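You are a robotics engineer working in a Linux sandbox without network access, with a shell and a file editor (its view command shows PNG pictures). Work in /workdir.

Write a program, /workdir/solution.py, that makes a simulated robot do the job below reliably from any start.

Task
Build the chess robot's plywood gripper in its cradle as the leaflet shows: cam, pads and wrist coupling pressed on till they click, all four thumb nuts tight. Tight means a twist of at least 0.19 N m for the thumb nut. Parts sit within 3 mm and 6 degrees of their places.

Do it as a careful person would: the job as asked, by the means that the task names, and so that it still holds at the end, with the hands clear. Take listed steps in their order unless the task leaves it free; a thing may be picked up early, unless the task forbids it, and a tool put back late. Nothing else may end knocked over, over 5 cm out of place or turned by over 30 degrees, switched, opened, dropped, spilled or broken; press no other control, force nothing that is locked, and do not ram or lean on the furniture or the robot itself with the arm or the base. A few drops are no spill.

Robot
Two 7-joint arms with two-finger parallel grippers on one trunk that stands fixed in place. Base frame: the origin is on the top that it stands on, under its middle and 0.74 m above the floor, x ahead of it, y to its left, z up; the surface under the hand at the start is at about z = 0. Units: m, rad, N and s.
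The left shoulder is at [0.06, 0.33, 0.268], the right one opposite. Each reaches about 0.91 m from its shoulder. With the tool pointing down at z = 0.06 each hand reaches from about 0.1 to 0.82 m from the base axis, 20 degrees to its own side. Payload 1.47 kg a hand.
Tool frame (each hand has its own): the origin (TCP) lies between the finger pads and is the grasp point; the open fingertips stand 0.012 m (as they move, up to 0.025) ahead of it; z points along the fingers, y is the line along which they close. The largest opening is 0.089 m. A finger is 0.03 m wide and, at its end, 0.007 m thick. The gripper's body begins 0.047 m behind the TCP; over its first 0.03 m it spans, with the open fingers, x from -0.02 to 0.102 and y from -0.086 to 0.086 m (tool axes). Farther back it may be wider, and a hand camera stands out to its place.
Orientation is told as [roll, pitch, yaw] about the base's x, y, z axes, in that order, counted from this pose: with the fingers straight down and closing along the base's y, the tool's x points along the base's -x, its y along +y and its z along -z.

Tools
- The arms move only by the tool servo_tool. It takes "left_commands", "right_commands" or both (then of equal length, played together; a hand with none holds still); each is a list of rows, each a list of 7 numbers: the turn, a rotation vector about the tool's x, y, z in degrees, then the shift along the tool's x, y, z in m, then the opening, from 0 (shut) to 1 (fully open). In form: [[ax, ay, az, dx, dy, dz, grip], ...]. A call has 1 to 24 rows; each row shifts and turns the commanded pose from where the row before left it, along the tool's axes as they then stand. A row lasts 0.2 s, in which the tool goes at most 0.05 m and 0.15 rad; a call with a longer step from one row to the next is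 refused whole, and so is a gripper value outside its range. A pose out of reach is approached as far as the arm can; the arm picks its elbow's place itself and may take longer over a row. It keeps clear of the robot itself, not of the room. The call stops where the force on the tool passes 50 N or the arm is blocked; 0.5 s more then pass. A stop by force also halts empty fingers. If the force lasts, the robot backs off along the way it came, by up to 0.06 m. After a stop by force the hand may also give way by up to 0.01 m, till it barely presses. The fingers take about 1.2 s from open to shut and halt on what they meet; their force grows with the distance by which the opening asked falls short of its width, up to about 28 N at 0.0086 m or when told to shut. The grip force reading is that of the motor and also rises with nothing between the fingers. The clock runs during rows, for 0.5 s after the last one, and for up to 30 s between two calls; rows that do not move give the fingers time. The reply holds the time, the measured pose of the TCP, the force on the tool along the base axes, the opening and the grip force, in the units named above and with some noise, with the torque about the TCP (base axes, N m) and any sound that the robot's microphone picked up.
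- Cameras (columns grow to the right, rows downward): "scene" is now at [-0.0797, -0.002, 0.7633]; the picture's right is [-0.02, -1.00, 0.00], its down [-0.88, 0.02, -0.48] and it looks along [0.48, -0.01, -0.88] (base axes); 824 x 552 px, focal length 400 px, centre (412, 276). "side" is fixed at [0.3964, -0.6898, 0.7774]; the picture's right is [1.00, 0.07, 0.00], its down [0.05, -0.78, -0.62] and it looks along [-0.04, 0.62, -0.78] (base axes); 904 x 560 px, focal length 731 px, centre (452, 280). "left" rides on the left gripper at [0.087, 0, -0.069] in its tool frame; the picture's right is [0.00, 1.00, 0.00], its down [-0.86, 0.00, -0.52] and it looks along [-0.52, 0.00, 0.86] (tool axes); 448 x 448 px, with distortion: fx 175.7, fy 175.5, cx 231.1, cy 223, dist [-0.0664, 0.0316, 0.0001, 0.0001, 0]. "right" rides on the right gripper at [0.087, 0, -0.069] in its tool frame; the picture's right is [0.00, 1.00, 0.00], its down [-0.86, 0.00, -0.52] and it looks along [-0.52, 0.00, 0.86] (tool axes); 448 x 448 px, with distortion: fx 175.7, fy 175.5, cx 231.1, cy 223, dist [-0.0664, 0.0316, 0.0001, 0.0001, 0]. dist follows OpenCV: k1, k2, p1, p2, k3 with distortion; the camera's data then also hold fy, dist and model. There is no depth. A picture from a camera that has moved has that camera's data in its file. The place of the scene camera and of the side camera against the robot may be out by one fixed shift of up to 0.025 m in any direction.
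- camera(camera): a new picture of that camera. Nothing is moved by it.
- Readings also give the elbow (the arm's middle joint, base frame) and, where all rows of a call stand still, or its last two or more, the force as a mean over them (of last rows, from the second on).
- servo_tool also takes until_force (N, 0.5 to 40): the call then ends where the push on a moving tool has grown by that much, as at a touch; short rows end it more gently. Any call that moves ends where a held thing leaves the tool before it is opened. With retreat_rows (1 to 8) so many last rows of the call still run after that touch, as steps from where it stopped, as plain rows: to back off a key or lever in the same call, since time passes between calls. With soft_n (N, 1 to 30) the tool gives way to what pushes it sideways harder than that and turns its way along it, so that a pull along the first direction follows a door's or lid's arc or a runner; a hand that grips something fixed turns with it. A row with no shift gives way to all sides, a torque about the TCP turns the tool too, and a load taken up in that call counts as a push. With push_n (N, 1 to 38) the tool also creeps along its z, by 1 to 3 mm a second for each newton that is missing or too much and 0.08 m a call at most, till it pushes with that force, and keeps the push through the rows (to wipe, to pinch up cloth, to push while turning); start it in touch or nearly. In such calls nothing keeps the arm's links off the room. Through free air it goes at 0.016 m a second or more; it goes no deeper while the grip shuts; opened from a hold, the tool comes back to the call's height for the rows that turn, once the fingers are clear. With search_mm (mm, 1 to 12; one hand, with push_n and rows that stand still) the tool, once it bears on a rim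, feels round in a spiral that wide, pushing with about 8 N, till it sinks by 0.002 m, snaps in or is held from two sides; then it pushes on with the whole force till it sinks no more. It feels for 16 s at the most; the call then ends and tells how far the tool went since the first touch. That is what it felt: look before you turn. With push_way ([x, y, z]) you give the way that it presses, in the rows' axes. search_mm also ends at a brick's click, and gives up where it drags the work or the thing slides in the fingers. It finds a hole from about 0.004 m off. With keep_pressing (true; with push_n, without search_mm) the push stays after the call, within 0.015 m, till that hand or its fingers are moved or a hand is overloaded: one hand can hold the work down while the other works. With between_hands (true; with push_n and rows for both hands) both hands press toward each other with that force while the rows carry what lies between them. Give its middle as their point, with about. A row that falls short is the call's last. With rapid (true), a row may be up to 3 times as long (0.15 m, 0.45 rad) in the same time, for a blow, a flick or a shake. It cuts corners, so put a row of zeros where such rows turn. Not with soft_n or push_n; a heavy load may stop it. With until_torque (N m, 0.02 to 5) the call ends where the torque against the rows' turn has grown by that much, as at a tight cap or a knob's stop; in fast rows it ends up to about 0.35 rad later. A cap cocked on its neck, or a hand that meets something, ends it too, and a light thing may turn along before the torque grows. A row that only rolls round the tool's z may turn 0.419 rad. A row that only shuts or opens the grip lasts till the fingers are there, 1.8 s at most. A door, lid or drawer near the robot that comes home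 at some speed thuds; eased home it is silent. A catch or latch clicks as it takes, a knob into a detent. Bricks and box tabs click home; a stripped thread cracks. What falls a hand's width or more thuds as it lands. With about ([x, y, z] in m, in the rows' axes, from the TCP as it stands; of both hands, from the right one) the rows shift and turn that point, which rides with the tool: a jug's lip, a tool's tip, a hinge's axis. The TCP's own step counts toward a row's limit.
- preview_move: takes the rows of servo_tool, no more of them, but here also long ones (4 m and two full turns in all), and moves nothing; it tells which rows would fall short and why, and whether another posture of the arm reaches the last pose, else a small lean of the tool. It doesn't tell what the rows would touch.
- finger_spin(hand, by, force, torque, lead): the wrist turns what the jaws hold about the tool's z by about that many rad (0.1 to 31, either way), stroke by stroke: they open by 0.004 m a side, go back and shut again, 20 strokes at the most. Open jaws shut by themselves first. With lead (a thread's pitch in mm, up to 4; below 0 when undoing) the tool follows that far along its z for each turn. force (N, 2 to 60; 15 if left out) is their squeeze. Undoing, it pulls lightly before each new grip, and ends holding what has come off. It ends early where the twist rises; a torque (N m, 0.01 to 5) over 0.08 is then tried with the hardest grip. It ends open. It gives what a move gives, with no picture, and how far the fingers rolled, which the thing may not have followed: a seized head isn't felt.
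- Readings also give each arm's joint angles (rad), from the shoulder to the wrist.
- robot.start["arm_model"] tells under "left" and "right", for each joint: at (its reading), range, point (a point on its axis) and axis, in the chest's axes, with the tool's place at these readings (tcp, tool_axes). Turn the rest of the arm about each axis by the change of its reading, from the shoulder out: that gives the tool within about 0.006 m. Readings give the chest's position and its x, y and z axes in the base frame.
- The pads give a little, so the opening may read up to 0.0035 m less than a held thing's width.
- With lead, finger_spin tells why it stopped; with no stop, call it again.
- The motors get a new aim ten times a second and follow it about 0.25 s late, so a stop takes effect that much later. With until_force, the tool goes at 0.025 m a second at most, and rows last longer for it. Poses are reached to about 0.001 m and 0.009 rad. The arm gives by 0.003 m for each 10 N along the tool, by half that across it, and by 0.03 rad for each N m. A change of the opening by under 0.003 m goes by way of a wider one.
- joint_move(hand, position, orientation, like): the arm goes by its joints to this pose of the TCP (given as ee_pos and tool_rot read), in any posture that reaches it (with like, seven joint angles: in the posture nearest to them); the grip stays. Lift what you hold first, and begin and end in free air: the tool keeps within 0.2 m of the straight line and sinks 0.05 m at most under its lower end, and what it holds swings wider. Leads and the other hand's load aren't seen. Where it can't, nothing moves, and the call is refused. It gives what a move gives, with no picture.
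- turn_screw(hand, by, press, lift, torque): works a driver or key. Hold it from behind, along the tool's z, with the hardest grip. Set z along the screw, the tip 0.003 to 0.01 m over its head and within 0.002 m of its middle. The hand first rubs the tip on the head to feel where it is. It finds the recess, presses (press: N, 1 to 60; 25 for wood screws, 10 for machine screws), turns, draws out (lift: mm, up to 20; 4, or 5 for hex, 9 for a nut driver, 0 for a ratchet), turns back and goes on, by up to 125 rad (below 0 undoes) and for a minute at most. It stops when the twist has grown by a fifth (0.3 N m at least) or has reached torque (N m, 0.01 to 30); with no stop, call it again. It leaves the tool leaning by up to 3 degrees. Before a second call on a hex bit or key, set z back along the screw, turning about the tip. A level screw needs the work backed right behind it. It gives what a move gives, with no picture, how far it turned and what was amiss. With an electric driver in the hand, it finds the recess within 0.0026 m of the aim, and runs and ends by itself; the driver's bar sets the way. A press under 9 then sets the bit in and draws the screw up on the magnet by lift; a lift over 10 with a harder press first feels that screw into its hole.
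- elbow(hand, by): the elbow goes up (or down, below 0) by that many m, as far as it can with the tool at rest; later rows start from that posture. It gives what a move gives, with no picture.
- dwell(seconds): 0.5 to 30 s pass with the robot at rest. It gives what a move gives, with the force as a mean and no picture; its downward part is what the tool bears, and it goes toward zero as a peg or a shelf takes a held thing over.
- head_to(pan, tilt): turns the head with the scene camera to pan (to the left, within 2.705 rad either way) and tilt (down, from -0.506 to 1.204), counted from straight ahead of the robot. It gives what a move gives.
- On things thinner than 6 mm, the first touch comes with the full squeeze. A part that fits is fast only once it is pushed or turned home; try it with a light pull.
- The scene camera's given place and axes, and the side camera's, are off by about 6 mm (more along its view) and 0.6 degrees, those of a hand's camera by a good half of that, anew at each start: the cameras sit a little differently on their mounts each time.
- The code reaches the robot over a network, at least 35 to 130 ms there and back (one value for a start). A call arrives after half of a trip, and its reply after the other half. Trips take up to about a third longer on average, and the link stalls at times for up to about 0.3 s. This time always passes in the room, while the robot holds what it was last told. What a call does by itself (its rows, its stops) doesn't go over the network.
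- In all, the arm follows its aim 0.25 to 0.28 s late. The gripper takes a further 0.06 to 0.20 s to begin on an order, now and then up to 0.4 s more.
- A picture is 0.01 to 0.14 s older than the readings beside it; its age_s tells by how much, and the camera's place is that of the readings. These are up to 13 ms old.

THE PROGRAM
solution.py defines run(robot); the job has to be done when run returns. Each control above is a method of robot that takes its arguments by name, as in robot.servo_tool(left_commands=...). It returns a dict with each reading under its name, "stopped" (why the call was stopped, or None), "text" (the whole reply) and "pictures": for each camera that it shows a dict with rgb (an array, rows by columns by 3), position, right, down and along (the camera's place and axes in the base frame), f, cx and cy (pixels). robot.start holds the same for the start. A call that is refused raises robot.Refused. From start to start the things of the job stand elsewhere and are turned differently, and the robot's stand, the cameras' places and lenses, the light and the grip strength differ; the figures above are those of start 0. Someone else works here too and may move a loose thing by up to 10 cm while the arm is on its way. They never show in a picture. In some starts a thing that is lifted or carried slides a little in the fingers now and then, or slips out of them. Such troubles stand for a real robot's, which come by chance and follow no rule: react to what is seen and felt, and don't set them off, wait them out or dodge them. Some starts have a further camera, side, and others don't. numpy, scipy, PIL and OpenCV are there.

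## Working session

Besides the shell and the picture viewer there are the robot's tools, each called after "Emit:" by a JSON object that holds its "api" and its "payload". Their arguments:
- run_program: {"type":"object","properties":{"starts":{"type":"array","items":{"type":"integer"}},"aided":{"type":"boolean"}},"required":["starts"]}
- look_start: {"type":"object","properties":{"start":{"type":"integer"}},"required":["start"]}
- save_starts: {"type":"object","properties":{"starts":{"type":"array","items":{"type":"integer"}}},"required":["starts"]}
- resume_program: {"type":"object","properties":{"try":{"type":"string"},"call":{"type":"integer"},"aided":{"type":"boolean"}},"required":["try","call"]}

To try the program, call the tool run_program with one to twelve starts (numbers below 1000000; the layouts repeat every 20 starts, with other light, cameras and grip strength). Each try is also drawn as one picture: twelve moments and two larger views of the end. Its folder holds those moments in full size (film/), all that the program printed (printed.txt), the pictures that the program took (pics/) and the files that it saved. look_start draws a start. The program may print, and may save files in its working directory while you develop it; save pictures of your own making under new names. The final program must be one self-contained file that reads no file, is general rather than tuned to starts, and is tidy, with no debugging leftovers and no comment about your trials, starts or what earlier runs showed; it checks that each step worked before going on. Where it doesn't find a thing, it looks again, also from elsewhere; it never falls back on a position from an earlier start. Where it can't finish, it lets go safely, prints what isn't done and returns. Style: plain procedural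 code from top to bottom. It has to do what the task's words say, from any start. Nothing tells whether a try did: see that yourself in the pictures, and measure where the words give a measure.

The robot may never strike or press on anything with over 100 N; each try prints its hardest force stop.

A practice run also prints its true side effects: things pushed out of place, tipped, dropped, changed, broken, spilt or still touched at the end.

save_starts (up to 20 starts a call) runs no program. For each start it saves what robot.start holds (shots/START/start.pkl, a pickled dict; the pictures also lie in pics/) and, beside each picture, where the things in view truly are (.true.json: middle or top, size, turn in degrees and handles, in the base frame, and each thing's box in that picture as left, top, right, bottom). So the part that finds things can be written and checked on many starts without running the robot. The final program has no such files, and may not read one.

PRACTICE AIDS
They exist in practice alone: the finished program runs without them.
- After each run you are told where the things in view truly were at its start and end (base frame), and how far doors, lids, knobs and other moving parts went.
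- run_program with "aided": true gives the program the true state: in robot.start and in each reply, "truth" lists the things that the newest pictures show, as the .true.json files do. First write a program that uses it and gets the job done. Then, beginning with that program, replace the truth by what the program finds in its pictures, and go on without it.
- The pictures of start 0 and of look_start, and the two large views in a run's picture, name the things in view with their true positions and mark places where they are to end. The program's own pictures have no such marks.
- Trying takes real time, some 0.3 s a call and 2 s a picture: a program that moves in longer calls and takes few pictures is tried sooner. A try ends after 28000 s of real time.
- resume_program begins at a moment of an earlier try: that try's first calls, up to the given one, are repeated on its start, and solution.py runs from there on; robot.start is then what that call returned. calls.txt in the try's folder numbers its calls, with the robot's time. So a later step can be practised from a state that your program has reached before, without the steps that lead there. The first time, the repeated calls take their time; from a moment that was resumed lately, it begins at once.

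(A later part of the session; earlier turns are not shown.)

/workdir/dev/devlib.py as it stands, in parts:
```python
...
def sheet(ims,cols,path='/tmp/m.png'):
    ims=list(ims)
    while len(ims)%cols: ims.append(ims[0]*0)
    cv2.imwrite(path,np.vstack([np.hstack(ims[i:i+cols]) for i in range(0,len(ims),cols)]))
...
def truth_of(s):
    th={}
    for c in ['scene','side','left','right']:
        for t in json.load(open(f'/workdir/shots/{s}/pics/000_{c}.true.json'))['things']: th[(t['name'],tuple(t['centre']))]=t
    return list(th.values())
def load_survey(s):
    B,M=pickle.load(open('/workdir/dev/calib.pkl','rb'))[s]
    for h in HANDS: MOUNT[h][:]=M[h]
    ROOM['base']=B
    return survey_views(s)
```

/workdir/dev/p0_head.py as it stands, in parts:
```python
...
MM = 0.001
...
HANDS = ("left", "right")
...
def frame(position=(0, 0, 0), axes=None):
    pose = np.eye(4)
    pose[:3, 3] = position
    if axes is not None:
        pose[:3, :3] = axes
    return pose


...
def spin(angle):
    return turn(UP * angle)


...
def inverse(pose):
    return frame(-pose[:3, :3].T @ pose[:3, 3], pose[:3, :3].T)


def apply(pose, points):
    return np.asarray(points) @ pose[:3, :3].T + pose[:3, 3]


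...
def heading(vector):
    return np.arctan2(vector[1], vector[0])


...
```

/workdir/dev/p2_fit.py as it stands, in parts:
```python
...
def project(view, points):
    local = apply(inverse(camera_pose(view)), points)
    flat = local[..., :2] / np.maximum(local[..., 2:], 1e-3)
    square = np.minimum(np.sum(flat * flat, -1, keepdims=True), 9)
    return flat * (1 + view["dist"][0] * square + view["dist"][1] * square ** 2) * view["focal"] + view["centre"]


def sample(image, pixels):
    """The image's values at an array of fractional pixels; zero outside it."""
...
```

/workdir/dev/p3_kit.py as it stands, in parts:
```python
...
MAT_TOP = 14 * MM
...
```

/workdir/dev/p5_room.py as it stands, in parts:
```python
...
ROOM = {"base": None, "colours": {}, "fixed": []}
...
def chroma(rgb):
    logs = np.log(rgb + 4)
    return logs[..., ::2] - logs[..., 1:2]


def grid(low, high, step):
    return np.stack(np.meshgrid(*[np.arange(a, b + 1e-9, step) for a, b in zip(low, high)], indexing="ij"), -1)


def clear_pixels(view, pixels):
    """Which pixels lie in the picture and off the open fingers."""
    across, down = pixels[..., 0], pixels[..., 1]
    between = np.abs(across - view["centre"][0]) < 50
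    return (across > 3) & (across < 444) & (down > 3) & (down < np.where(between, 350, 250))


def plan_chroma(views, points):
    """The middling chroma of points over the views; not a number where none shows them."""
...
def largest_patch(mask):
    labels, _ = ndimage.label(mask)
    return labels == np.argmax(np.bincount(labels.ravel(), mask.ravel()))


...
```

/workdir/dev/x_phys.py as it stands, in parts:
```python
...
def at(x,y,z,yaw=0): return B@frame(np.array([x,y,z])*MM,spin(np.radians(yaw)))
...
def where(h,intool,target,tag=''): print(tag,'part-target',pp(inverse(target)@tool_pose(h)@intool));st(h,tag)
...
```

View /tmp/m.png

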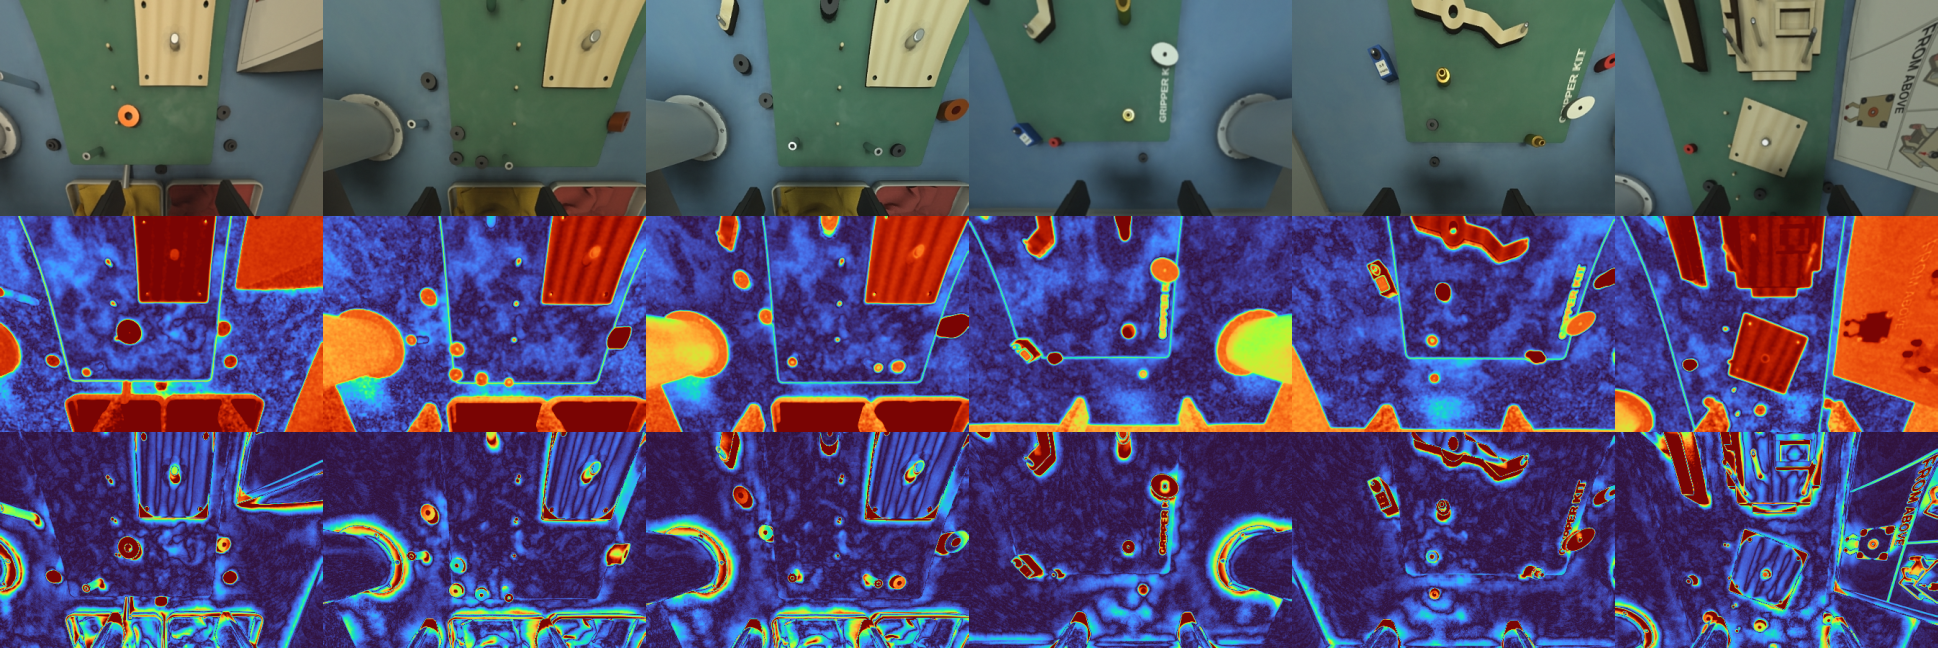

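```bash
cd /workdir/dev; cat >> p5_room.py <<'E'


def learn_colours(hand, views):
    """Notes the chroma of mat and table as this hand's camera sees them."""
    mat = apply(ROOM["base"], grid((-0.19, -0.37, 0), (0.09, 0.37, 0), 0.01))
    table = apply(ROOM["base"], grid((-0.28, -0.25, -MAT_TOP), (-0.21, 0.25, -MAT_TOP), 0.01))
    ROOM["colours"][hand] = [np.nanmedian(plan_chroma(views, at.reshape(-1, 3)), axis=0) for at in (mat, table)]


def foreground(view):
    """For each pixel, how surely (0 to 1) it shows neither mat nor table."""
    mat, table = ROOM["colours"][view["hand"]]
    offset, span = chroma(cv2.GaussianBlur(view["rgb"], (0, 0), 0.6)) - mat, table - mat
    share = np.clip(offset @ span / (span @ span), 0, 1)
    return np.clip((np.linalg.norm(offset - share[..., None] * span, axis=2) - 0.09) / 0.12, 0, 1)


def vote(views, maps, points):
    """The mean of the maps at each point, over the views that show it from near; zero for fewer than two."""
    total, count = np.zeros(points.shape[:-1]), np.zeros(points.shape[:-1])
    for view, image in zip(views, maps):
        pixels = project(view, points)
        seen = clear_pixels(view, pixels) & (np.linalg.norm(points - view["told"][:3, 3], axis=-1) < 0.4)
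        total += seen * sample(image, pixels)
        count += seen
    return np.where(count >= 2, total / np.maximum(count, 1), 0)


def find_leaflet(views):
    """The pose of the middle of the leaflet's foot, behind the mat."""
    points = apply(ROOM["base"], grid((0.102, -0.5, -MAT_TOP), (0.24, 0.5, -MAT_TOP), 2 * MM)[:, :, 0])
    card = largest_patch(ndimage.binary_opening(vote(views, map(foreground, views), points) > 0.6, np.ones((15, 25))))
    columns = np.flatnonzero(card.any(0))
    foot = points[card.argmax(0)[columns], columns]
    foot = foot[np.abs(foot[:, 0] - np.median(foot[:, 0])) < 0.025]
    along_x, along_y, x, y = cv2.fitLine(foot[:, :2].astype(np.float32), cv2.DIST_L1, 0, 0.01, 0.001)[:, 0]
    middle = (foot[0, 1] + foot[-1, 1]) / 2
    return frame([x + (middle - y) * along_x / along_y, middle, 0], spin(-np.arctan(along_x / along_y)))
E
cat > t19.py <<'E'
from devlib import *
import time
rows=[]
for s in (1,2,3,4,5,6,7,8,9,10,13):
    V=load_survey(s);t=time.time();B=ROOM['base']
    for h in HANDS: learn_colours(h,[v for v in V if v['hand']==h])
    Lf=find_leaflet(V);maps=[foreground(v) for v in V]
    G=grid((.13,-.48,.003),(.6,.46,.066),.003)
    vol=np.stack([vote(V,maps,G[:,:,k]) for k in range(G.shape[2])],-1)
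    L=apply(inverse(B),G);K=apply(inverse(Lf),G)
    vol[(np.abs(L[...,0]+.05)<.152)&(np.abs(L[...,1])<.382)&(L[...,2]<.003)]=0
    vol[(L[...,0]>-.13)&(L[...,0]<.075)&(np.abs(L[...,1])<.075)]=0
    vol[(K[...,0]>-.002+0.47*K[...,2])&(np.abs(K[...,1])<.23)]=0
    lab,n=ndimage.label(vol>0.7);T=truth_of(s);print(s,Lf[:3,3],np.degrees(heading(Lf[:3,0])).round(1),n,round(time.time()-t,1))
    top=np.where(vol>0.7,G[...,2],0).max(2)
    im=cv2.applyColorMap((top/.07*255).astype(np.uint8)[::-1,::-1],cv2.COLORMAP_TURBO);rows.append(cv2.resize(im,None,fx=1.7,fy=1.7,interpolation=cv2.INTER_NEAREST))
    pickle.dump((vol.astype(np.float16),Lf),open(f'/tmp/vol{s}.pkl','wb'))
sheet(rows,3)
E
python t19.py
```

```text
1 [ 0.5485 -0.0688  0.    ] -0.2 82 7.2
2 [ 0.5528 -0.023   0.    ] 0.5 74 5.9
3 [ 0.5425 -0.0255  0.    ] -0.0 76 6.5
4 [0.5529 0.0361 0.    ] -0.0 83 6.3
5 [ 0.5539 -0.0522  0.    ] -0.9 67 6.4
6 [ 0.5493 -0.0619  0.    ] 0.7 91 6.6
7 [ 0.558  -0.0739  0.    ] -0.0 77 7.0
8 [0.5435 0.0113 0.    ] 1.1 70 6.6
9 [ 0.5416 -0.0256  0.    ] -0.0 64 8.3
10 [ 0.5513 -0.0084  0.    ] -0.4 71 6.8
13 [ 0.5563 -0.0327  0.    ] -0.3 59 7.0
```

View /tmp/m.png

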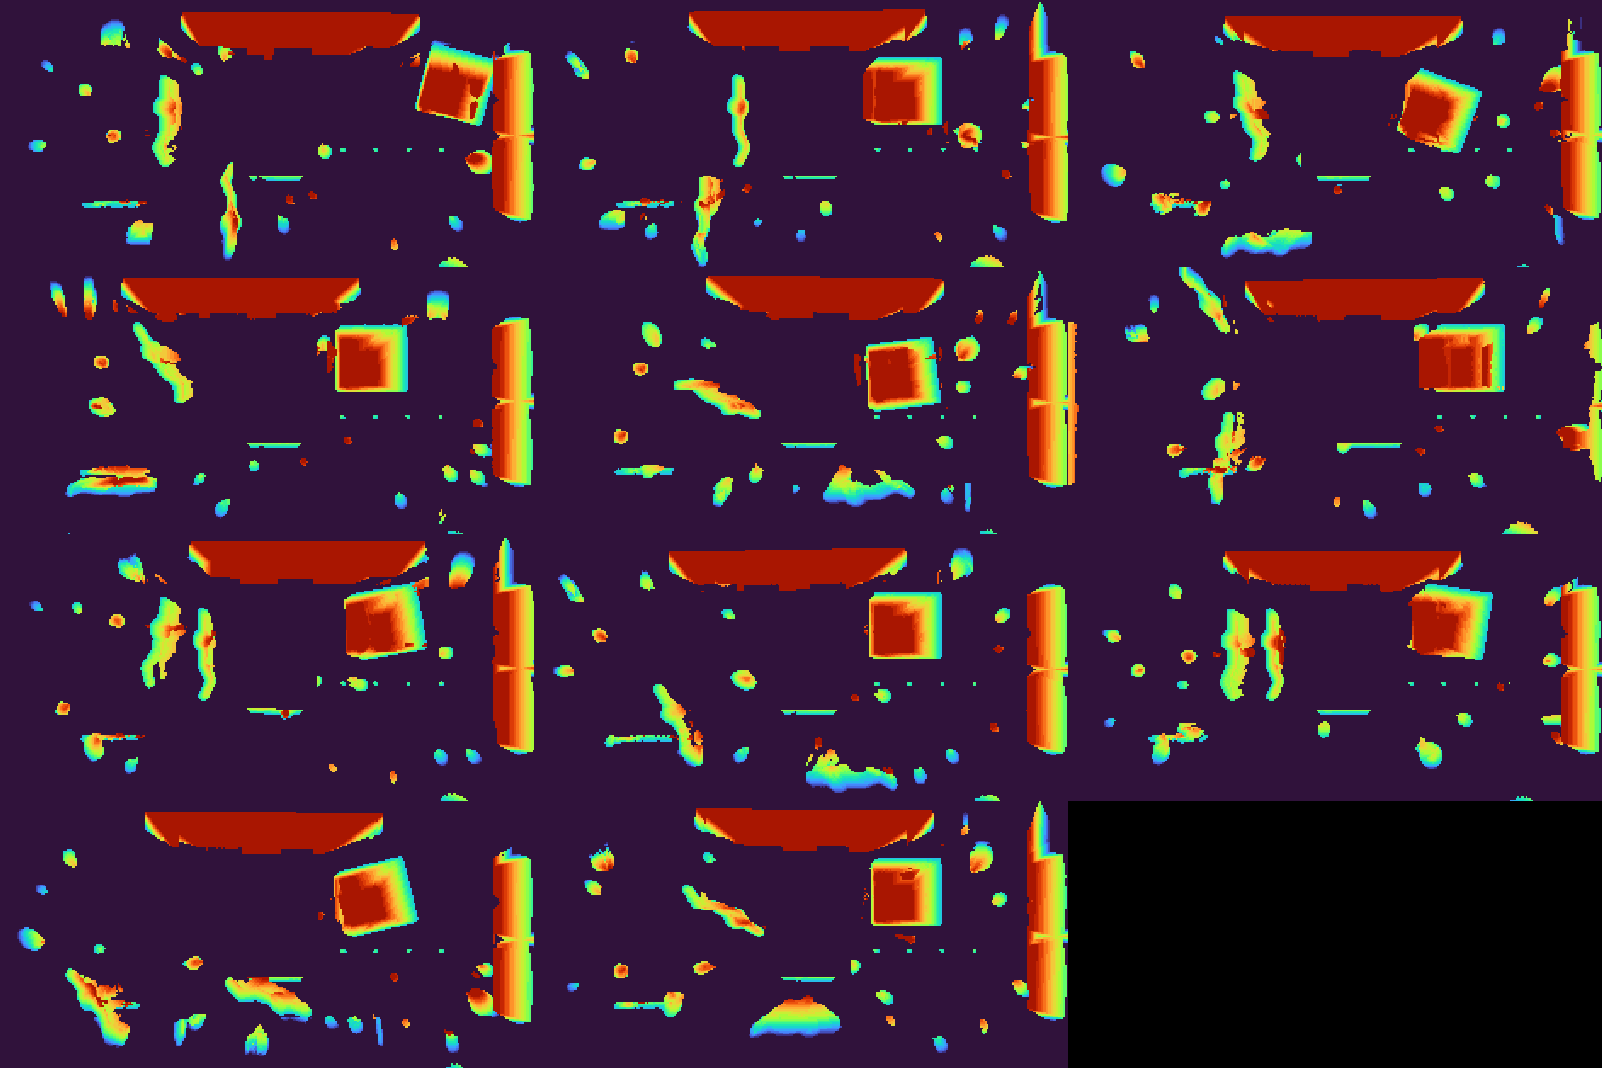

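```bash
cd /workdir; ls; ls dev; wc -l dev/p*.py dev/x_*.py dev/devlib.py
```

```text
dev
pics
runs
shots
solution.py
start0
base0.py
cal0.py
calib.pkl
devlib.py
e1.py
e2.py
e3.py
e4.py
e5.py
e6.py
e7.py
e8.py
geo.py
m003.npy
m004L.npy
mk.sh
p0_head.py
p1_shape.py
p2_fit.py
p3_kit.py
p4_arm.py
p5_room.py
t1.py
t10.py
t11.py
t12.py
t13.py
t14.py
t15.py
t16.py
t17.py
t18.py
t19.py
t2.py
t3.py
t4.py
t5.py
t6.py
t7.py
t8.py
t9.py
x_phys.py
x_util.py
   82 dev/p0_head.py
   94 dev/p1_shape.py
  134 dev/p2_fit.py
   72 dev/p3_kit.py
  105 dev/p4_arm.py
   94 dev/p5_room.py
   57 dev/x_phys.py
   37 dev/x_util.py
   58 dev/devlib.py
  733 total
```

```bash
cd /workdir/dev; cat p0*.py p1*.py p2*.py
```

```text
"""Builds the plywood gripper in its cradle, in the leaflet's order.

The hand cameras are calibrated on the base plate.  Every part is found by fitting its edges in
several pictures, stood upright if need be, measured again in the fingers, set on under force
control and looked at afterwards.  Lengths are in metres unless they are multiplied by MM.
"""
import cv2
import numpy as np
from scipy import ndimage
from scipy.spatial.transform import Rotation

MM = 0.001
UP = np.array([0.0, 0.0, 1.0])
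HANDS = ("left", "right")


# ---------------------------------------------------------------- poses (4 x 4 matrices)

def frame(position=(0, 0, 0), axes=None):
    pose = np.eye(4)
    pose[:3, 3] = position
    if axes is not None:
        pose[:3, :3] = axes
    return pose


def turn(vector):
    return cv2.Rodrigues(np.asarray(vector, float))[0]


def spin(angle):
    return turn(UP * angle)


def turn_of(axes):
    return Rotation.from_matrix(axes).as_rotvec()


def inverse(pose):
    return frame(-pose[:3, :3].T @ pose[:3, 3], pose[:3, :3].T)


def apply(pose, points):
    return np.asarray(points) @ pose[:3, :3].T + pose[:3, 3]


def shifted(pose, shift):
    return frame(pose[:3, 3] + shift, pose[:3, :3])


def raised(pose, height):
    return shifted(pose, UP * height)


def unit(vectors):
    return vectors / np.maximum(np.linalg.norm(vectors, axis=-1, keepdims=True), 1e-12)


def wrap(angle):
    return (angle + np.pi) % (2 * np.pi) - np.pi


def heading(vector):
    return np.arctan2(vector[1], vector[0])


def tilt_of(pose):
    return np.arccos(np.clip(pose[2, 2], -1, 1))


def aligning(source, target):
    """The shortest turn that takes one unit vector to another."""
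    axis = np.cross(source, target)
    if np.linalg.norm(axis) < 1e-9:
        axis = np.cross(source, [0.6, 0.8, 0.0])
    return turn(unit(axis) * np.arccos(np.clip(source @ target, -1, 1)))


def gap_xy(first, second):
    return np.linalg.norm(first[:2, 3] - second[:2, 3])


# ---------------------------------------------------------------- shapes: unions of convex prisms

def prism(outline, low, high, smooth=False):
    """A convex upright prism from sizes in mm; a smooth one has no upright edges."""
    outline = np.array(outline, float) * MM
    along = np.roll(outline, -1, 0) - outline
    if np.sum(outline[:, 0] * along[:, 1] - outline[:, 1] * along[:, 0]) < 0:
        return prism(outline[::-1] / MM, low, high, smooth)
    sides = unit(np.c_[along[:, 1], -along[:, 0], np.zeros(len(along))])
    return {"outline": outline, "low": low * MM, "high": high * MM, "smooth": smooth,
            "normals": np.vstack([sides, UP, -UP]),
            "offsets": np.r_[np.sum(sides[:, :2] * outline, 1), high * MM, -low * MM],
            "middle": np.r_[outline.mean(0), (low + high) / 2 * MM],
            "radius": np.hypot(np.linalg.norm(outline - outline.mean(0), axis=1).max(), (high - low) / 2 * MM)}


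def box(x0, x1, y0, y1, low, high):
    return prism([(x0, y0), (x1, y0), (x1, y1), (x0, y1)], low, high)


def oval(radius_x, radius_y, low, high, at=(0, 0)):
    angles = np.linspace(0, 2 * np.pi, 16 if radius_x < 4 else 32, endpoint=False)
    return prism(np.c_[radius_x * np.cos(angles), radius_y * np.sin(angles)] + at, low, high, True)


def disc(radius, low, high, at=(0, 0)):
    return oval(radius, radius, low, high, at)


def bar(start, end, width, low, high):
    along = unit(np.subtract(end, start))
    side = np.array([-along[1], along[0]]) * width / 2
    return prism([start - side, end - side, end + side, start + side], low, high)


def depth_outside(solids, points):
    """Roughly how far each point lies outside the solids; below zero inside."""
    return np.min([(points @ s["normals"].T - s["offsets"]).max(-1) for s in solids], axis=0)


def solid_edges(solid, step):
    """Rows of point, direction, normals of the two faces that meet there, outline-only flag."""
    rows = []
    outline, normals = solid["outline"], solid["normals"][:-2]
    for i, (start, end) in enumerate(zip(outline, np.roll(outline, -1, 0))):
        count = max(1, round(np.linalg.norm(end - start) / step))
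        along = np.r_[unit(end - start), 0]
        for share in (np.arange(count) + 0.5) / count:
            for z, face in ((solid["low"], -UP), (solid["high"], UP)):
                rows.append(np.r_[start + share * (end - start), z, along, face, normals[i], 0])
        count = max(1, round((solid["high"] - solid["low"]) / step))
        for share in (np.arange(count) + 0.5) / count:
            z = solid["low"] + share * (solid["high"] - solid["low"])
            rows.append(np.r_[start, z, UP, normals[i - 1], normals[i], solid["smooth"]])
    return np.array(rows)


def make_shape(solids, marks=(), step=2 * MM):
    """Edges and surface points of a union of solids.  Marks (holes, labels) show by their rims."""
    edges = np.vstack([solid_edges(s, step) for s in solids])
    point, first, second = edges[:, 0:3], edges[:, 6:9], edges[:, 9:12]
    free_first = depth_outside(solids, point + 0.2 * MM * (first - second)) > 0
    free_second = depth_outside(solids, point + 0.2 * MM * (second - first)) > 0
    free_corner = depth_outside(solids, point + 0.2 * MM * (first + second)) > 0
    edges = edges[(free_first & free_second) | (free_second & ~free_corner) | (edges[:, 12] > 0) & free_corner]
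    for mark in marks:
        rim = solid_edges(mark, step)
        rim = rim[np.abs(rim[:, 8]) > 0.5]
        rim[:, 9:12] = rim[:, 6:9]
        edges = np.vstack([edges, rim[np.abs(depth_outside(solids, rim[:, 0:3])) < 0.1 * MM]])
    corners = np.vstack([np.c_[s["outline"], np.full(len(s["outline"]), s[z])]
                         for s in solids for z in ("low", "high")])
    return {"solids": solids, "marks": marks, "corners": corners, "point": edges[:, 0:3], "along": edges[:, 3:6],
            "first": edges[:, 6:9], "second": edges[:, 9:12], "outline_only": edges[:, 12] > 0}


def hidden(solids, points, eye):
    """Which of the points the solids hide from the eye."""
    result = np.zeros(len(points), bool)
    rays = eye - points
    lengths = np.sum(rays * rays, 1)
    for solid in solids:
        offset = solid["middle"] - points
        nearest = np.clip(np.sum(offset * rays, 1) / lengths, 0, 1)
        near = np.flatnonzero(np.sum((offset - nearest[:, None] * rays) ** 2, 1) < solid["radius"] ** 2)
        if len(near):
            room = solid["offsets"] - 0.3 * MM - points[near] @ solid["normals"].T
            rate = rays[near] @ solid["normals"].T + 1e-12
            enter = np.where(rate < 0, room / rate, 0).max(1)
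            leave = np.where(rate > 0, room / rate, 1).min(1)
            result[near] |= np.maximum(enter, 0) < np.minimum(leave, 1)
    return result


# ---------------------------------------------------------------- cameras and edge fitting

MOUNT = {hand: np.zeros(6) for hand in HANDS}  # each camera's shift and turn on its mount


def make_view(hand, picture, tool, opening):
    axes = np.stack([picture["right"], picture["down"], picture["along"]], 1)
    left, _, right = np.linalg.svd(axes)
    return {"hand": hand, "told": frame(picture["position"], left @ right), "tool": tool, "opening": opening,
            "focal": np.array([picture["f"], picture["fy"]]), "centre": np.array([picture["cx"], picture["cy"]]),
            "dist": picture["dist"], "rgb": cv2.GaussianBlur(picture["rgb"].astype(np.float32), (0, 0), 0.6)}


def camera_pose(view):
    mount = MOUNT[view["hand"]]
    return view["told"] @ frame(mount[:3], turn(mount[3:]))


def project(view, points):
    local = apply(inverse(camera_pose(view)), points)
    flat = local[..., :2] / np.maximum(local[..., 2:], 1e-3)
    square = np.minimum(np.sum(flat * flat, -1, keepdims=True), 9)
    return flat * (1 + view["dist"][0] * square + view["dist"][1] * square ** 2) * view["focal"] + view["centre"]


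def sample(image, pixels):
    """The image's values at an array of fractional pixels; zero outside it."""
    flat = pixels.reshape(-1, 2).astype(np.float32)
    count = len(flat)
    grid = np.resize(flat, (count // 1024 + 1, 1024, 2))
    values = cv2.remap(image, grid, None, cv2.INTER_LINEAR).reshape((-1,) + image.shape[2:])[:count]
    return values.reshape(pixels.shape[:-1] + image.shape[2:])


def in_sight(view, points, blockers=()):
    """Which points lie in the picture, hidden neither by the gripper nor by the (solids, pose) blockers."""
    pixels = project(view, points)
    seen = np.all((pixels > 5) & (pixels < np.array(view["rgb"].shape[1::-1]) - 6), 1)
    eye = camera_pose(view)[:3, 3]
    for solids, pose in [*gripper_blockers(view["tool"], view["opening"]), *blockers]:
        back = inverse(pose)
        seen[seen] = ~hidden(solids, apply(back, points[seen]), apply(back, eye))
    return seen


def facing_edges(shape, pose, view):
    sight = unit(apply(inverse(pose), camera_pose(view)[:3, 3]) - shape["point"])
    first, second = np.sum(sight * shape["first"], 1), np.sum(sight * shape["second"], 1)
    return np.flatnonzero(np.where(shape["outline_only"], first * second < 0, np.maximum(first, second) > 0.08))


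def visible_edges(shape, pose, view, blockers=()):
    index = facing_edges(shape, pose, view)
    return index[in_sight(view, apply(pose, shape["point"][index]), [(shape["solids"], pose), *blockers])]


def edge_pixels(shape, pose, view, index):
    """Edge points in the base frame, their pixels, their normals in the picture, and their weights."""
    points = apply(pose, shape["point"][index])
    pixels = project(view, points)
    along = project(view, points + MM * shape["along"][index] @ pose[:3, :3].T) - pixels
    weight = np.minimum(np.linalg.norm(along, axis=1), 1)
    return points, pixels, unit(along)[:, ::-1] * [1, -1], weight


def find_edges(view, pixels, normals, reach):
    """Offset along each normal to the likeliest edge within reach pixels, and its clearness (0 to 1)."""
    steps = np.arange(-np.ceil(reach) - 1, np.ceil(reach) + 1.1, 0.5)
    line = pixels[:, None] + steps[:, None] * normals[:, None]
    side = normals[:, None, ::-1] * [0.8, -0.8]
    profile = (sample(view["rgb"], line + side) + sample(view["rgb"], line - side)) / 2
    slope = np.linalg.norm(profile[:, 2:] - profile[:, :-2], axis=2)
    contrast = slope[:, 1:-1] / (2.0 + 0.035 * profile[:, 2:-2].mean(2))
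    before, peak, after = slope[:, :-2], slope[:, 1:-1], slope[:, 2:]
    offsets = steps[2:-2] + 0.25 * np.clip((after - before) / np.maximum(2 * peak - before - after, 1e-6), -1, 1)
    clearness = np.where((peak >= before) & (peak > after), contrast ** 2 / (1 + contrast ** 2), 0)
    best = np.argmax(clearness * np.exp(-(offsets / reach) ** 2), 1)
    rows = np.arange(len(pixels))
    return offsets[rows, best], clearness[rows, best]


def edge_equations(shape, pose, view, index, reach):
    """Linear equations (rates, offsets, weights) in the shape's shift and turn and then in the mount's."""
    points, pixels, normals, weight = edge_pixels(shape, pose, view, index)
    offsets, clearness = find_edges(view, pixels, normals, reach)
    moved = project(view, points + 1e-5 * np.eye(3)[:, None])
    rate = np.sum((moved - pixels) * normals, 2).T / 1e-5
    camera = camera_pose(view)
    rates = np.c_[rate, np.cross(points - pose[:3, 3], rate), -rate @ camera[:3, :3],
                  -np.cross(points - camera[:3, 3], rate) @ camera[:3, :3]]
    return rates, offsets, weight * clearness ** 2


def robust_step(rates, offsets, weights, reach, spread, so_far):
    """Least squares that ignores stray edges and keeps the whole change within about the spread."""
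    step = np.zeros(rates.shape[1])
    for scale in (reach, reach / 2, reach / 3):
        weighted = rates.T * (weights / (1 + ((offsets - rates @ step) / scale) ** 2) ** 2) / reach
        step = np.linalg.solve(weighted @ rates + np.diag(1 / spread ** 2), weighted @ offsets - so_far / spread ** 2)
    return step


def agreement(shape, pose, views, blockers=(), least=12):
    """The share of the shape's visible edges that the pictures show where they should be."""
    found, total = 0.0, 0.0
    for view in views:
        index = visible_edges(shape, pose, view, blockers)
        if len(index):
            _, pixels, normals, weight = edge_pixels(shape, pose, view, index)
            offsets, clearness = find_edges(view, pixels, normals, 1.5)
            found += np.sum(weight * clearness * np.exp(-(offsets / 0.9) ** 2))
            total += weight.sum()
    return found / max(total, least)


def fit(shape, pose, views, spread, reaches=(4, 3, 2, 1.5, 1.5), blockers=(), calibrate=False):
    """Moves a pose till the shape's edges lie on those of the pictures; spread bounds shift and turn."""
    spread = np.r_[spread, [5 * MM] * 3, [0.01] * 3] if calibrate else np.array(spread, float)
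    change = np.zeros(len(spread))
    for number, reach in enumerate(reaches):
        if number % 2 == 0:
            visible = [(view, visible_edges(shape, pose, view, blockers)) for view in views]
        equations = [edge_equations(shape, pose, view, index, reach) for view, index in visible if len(index)]
        if not equations:
            break
        rates, offsets, weights = (np.concatenate(column) for column in zip(*equations))
        step = robust_step(rates[:, :len(spread)], offsets, weights, reach, spread, change)
        change += step
        pose = frame(pose[:3, 3] + step[:3], turn(step[3:6]) @ pose[:3, :3])
        if calibrate:
            MOUNT[views[0]["hand"]] += step[6:]
    return pose
```

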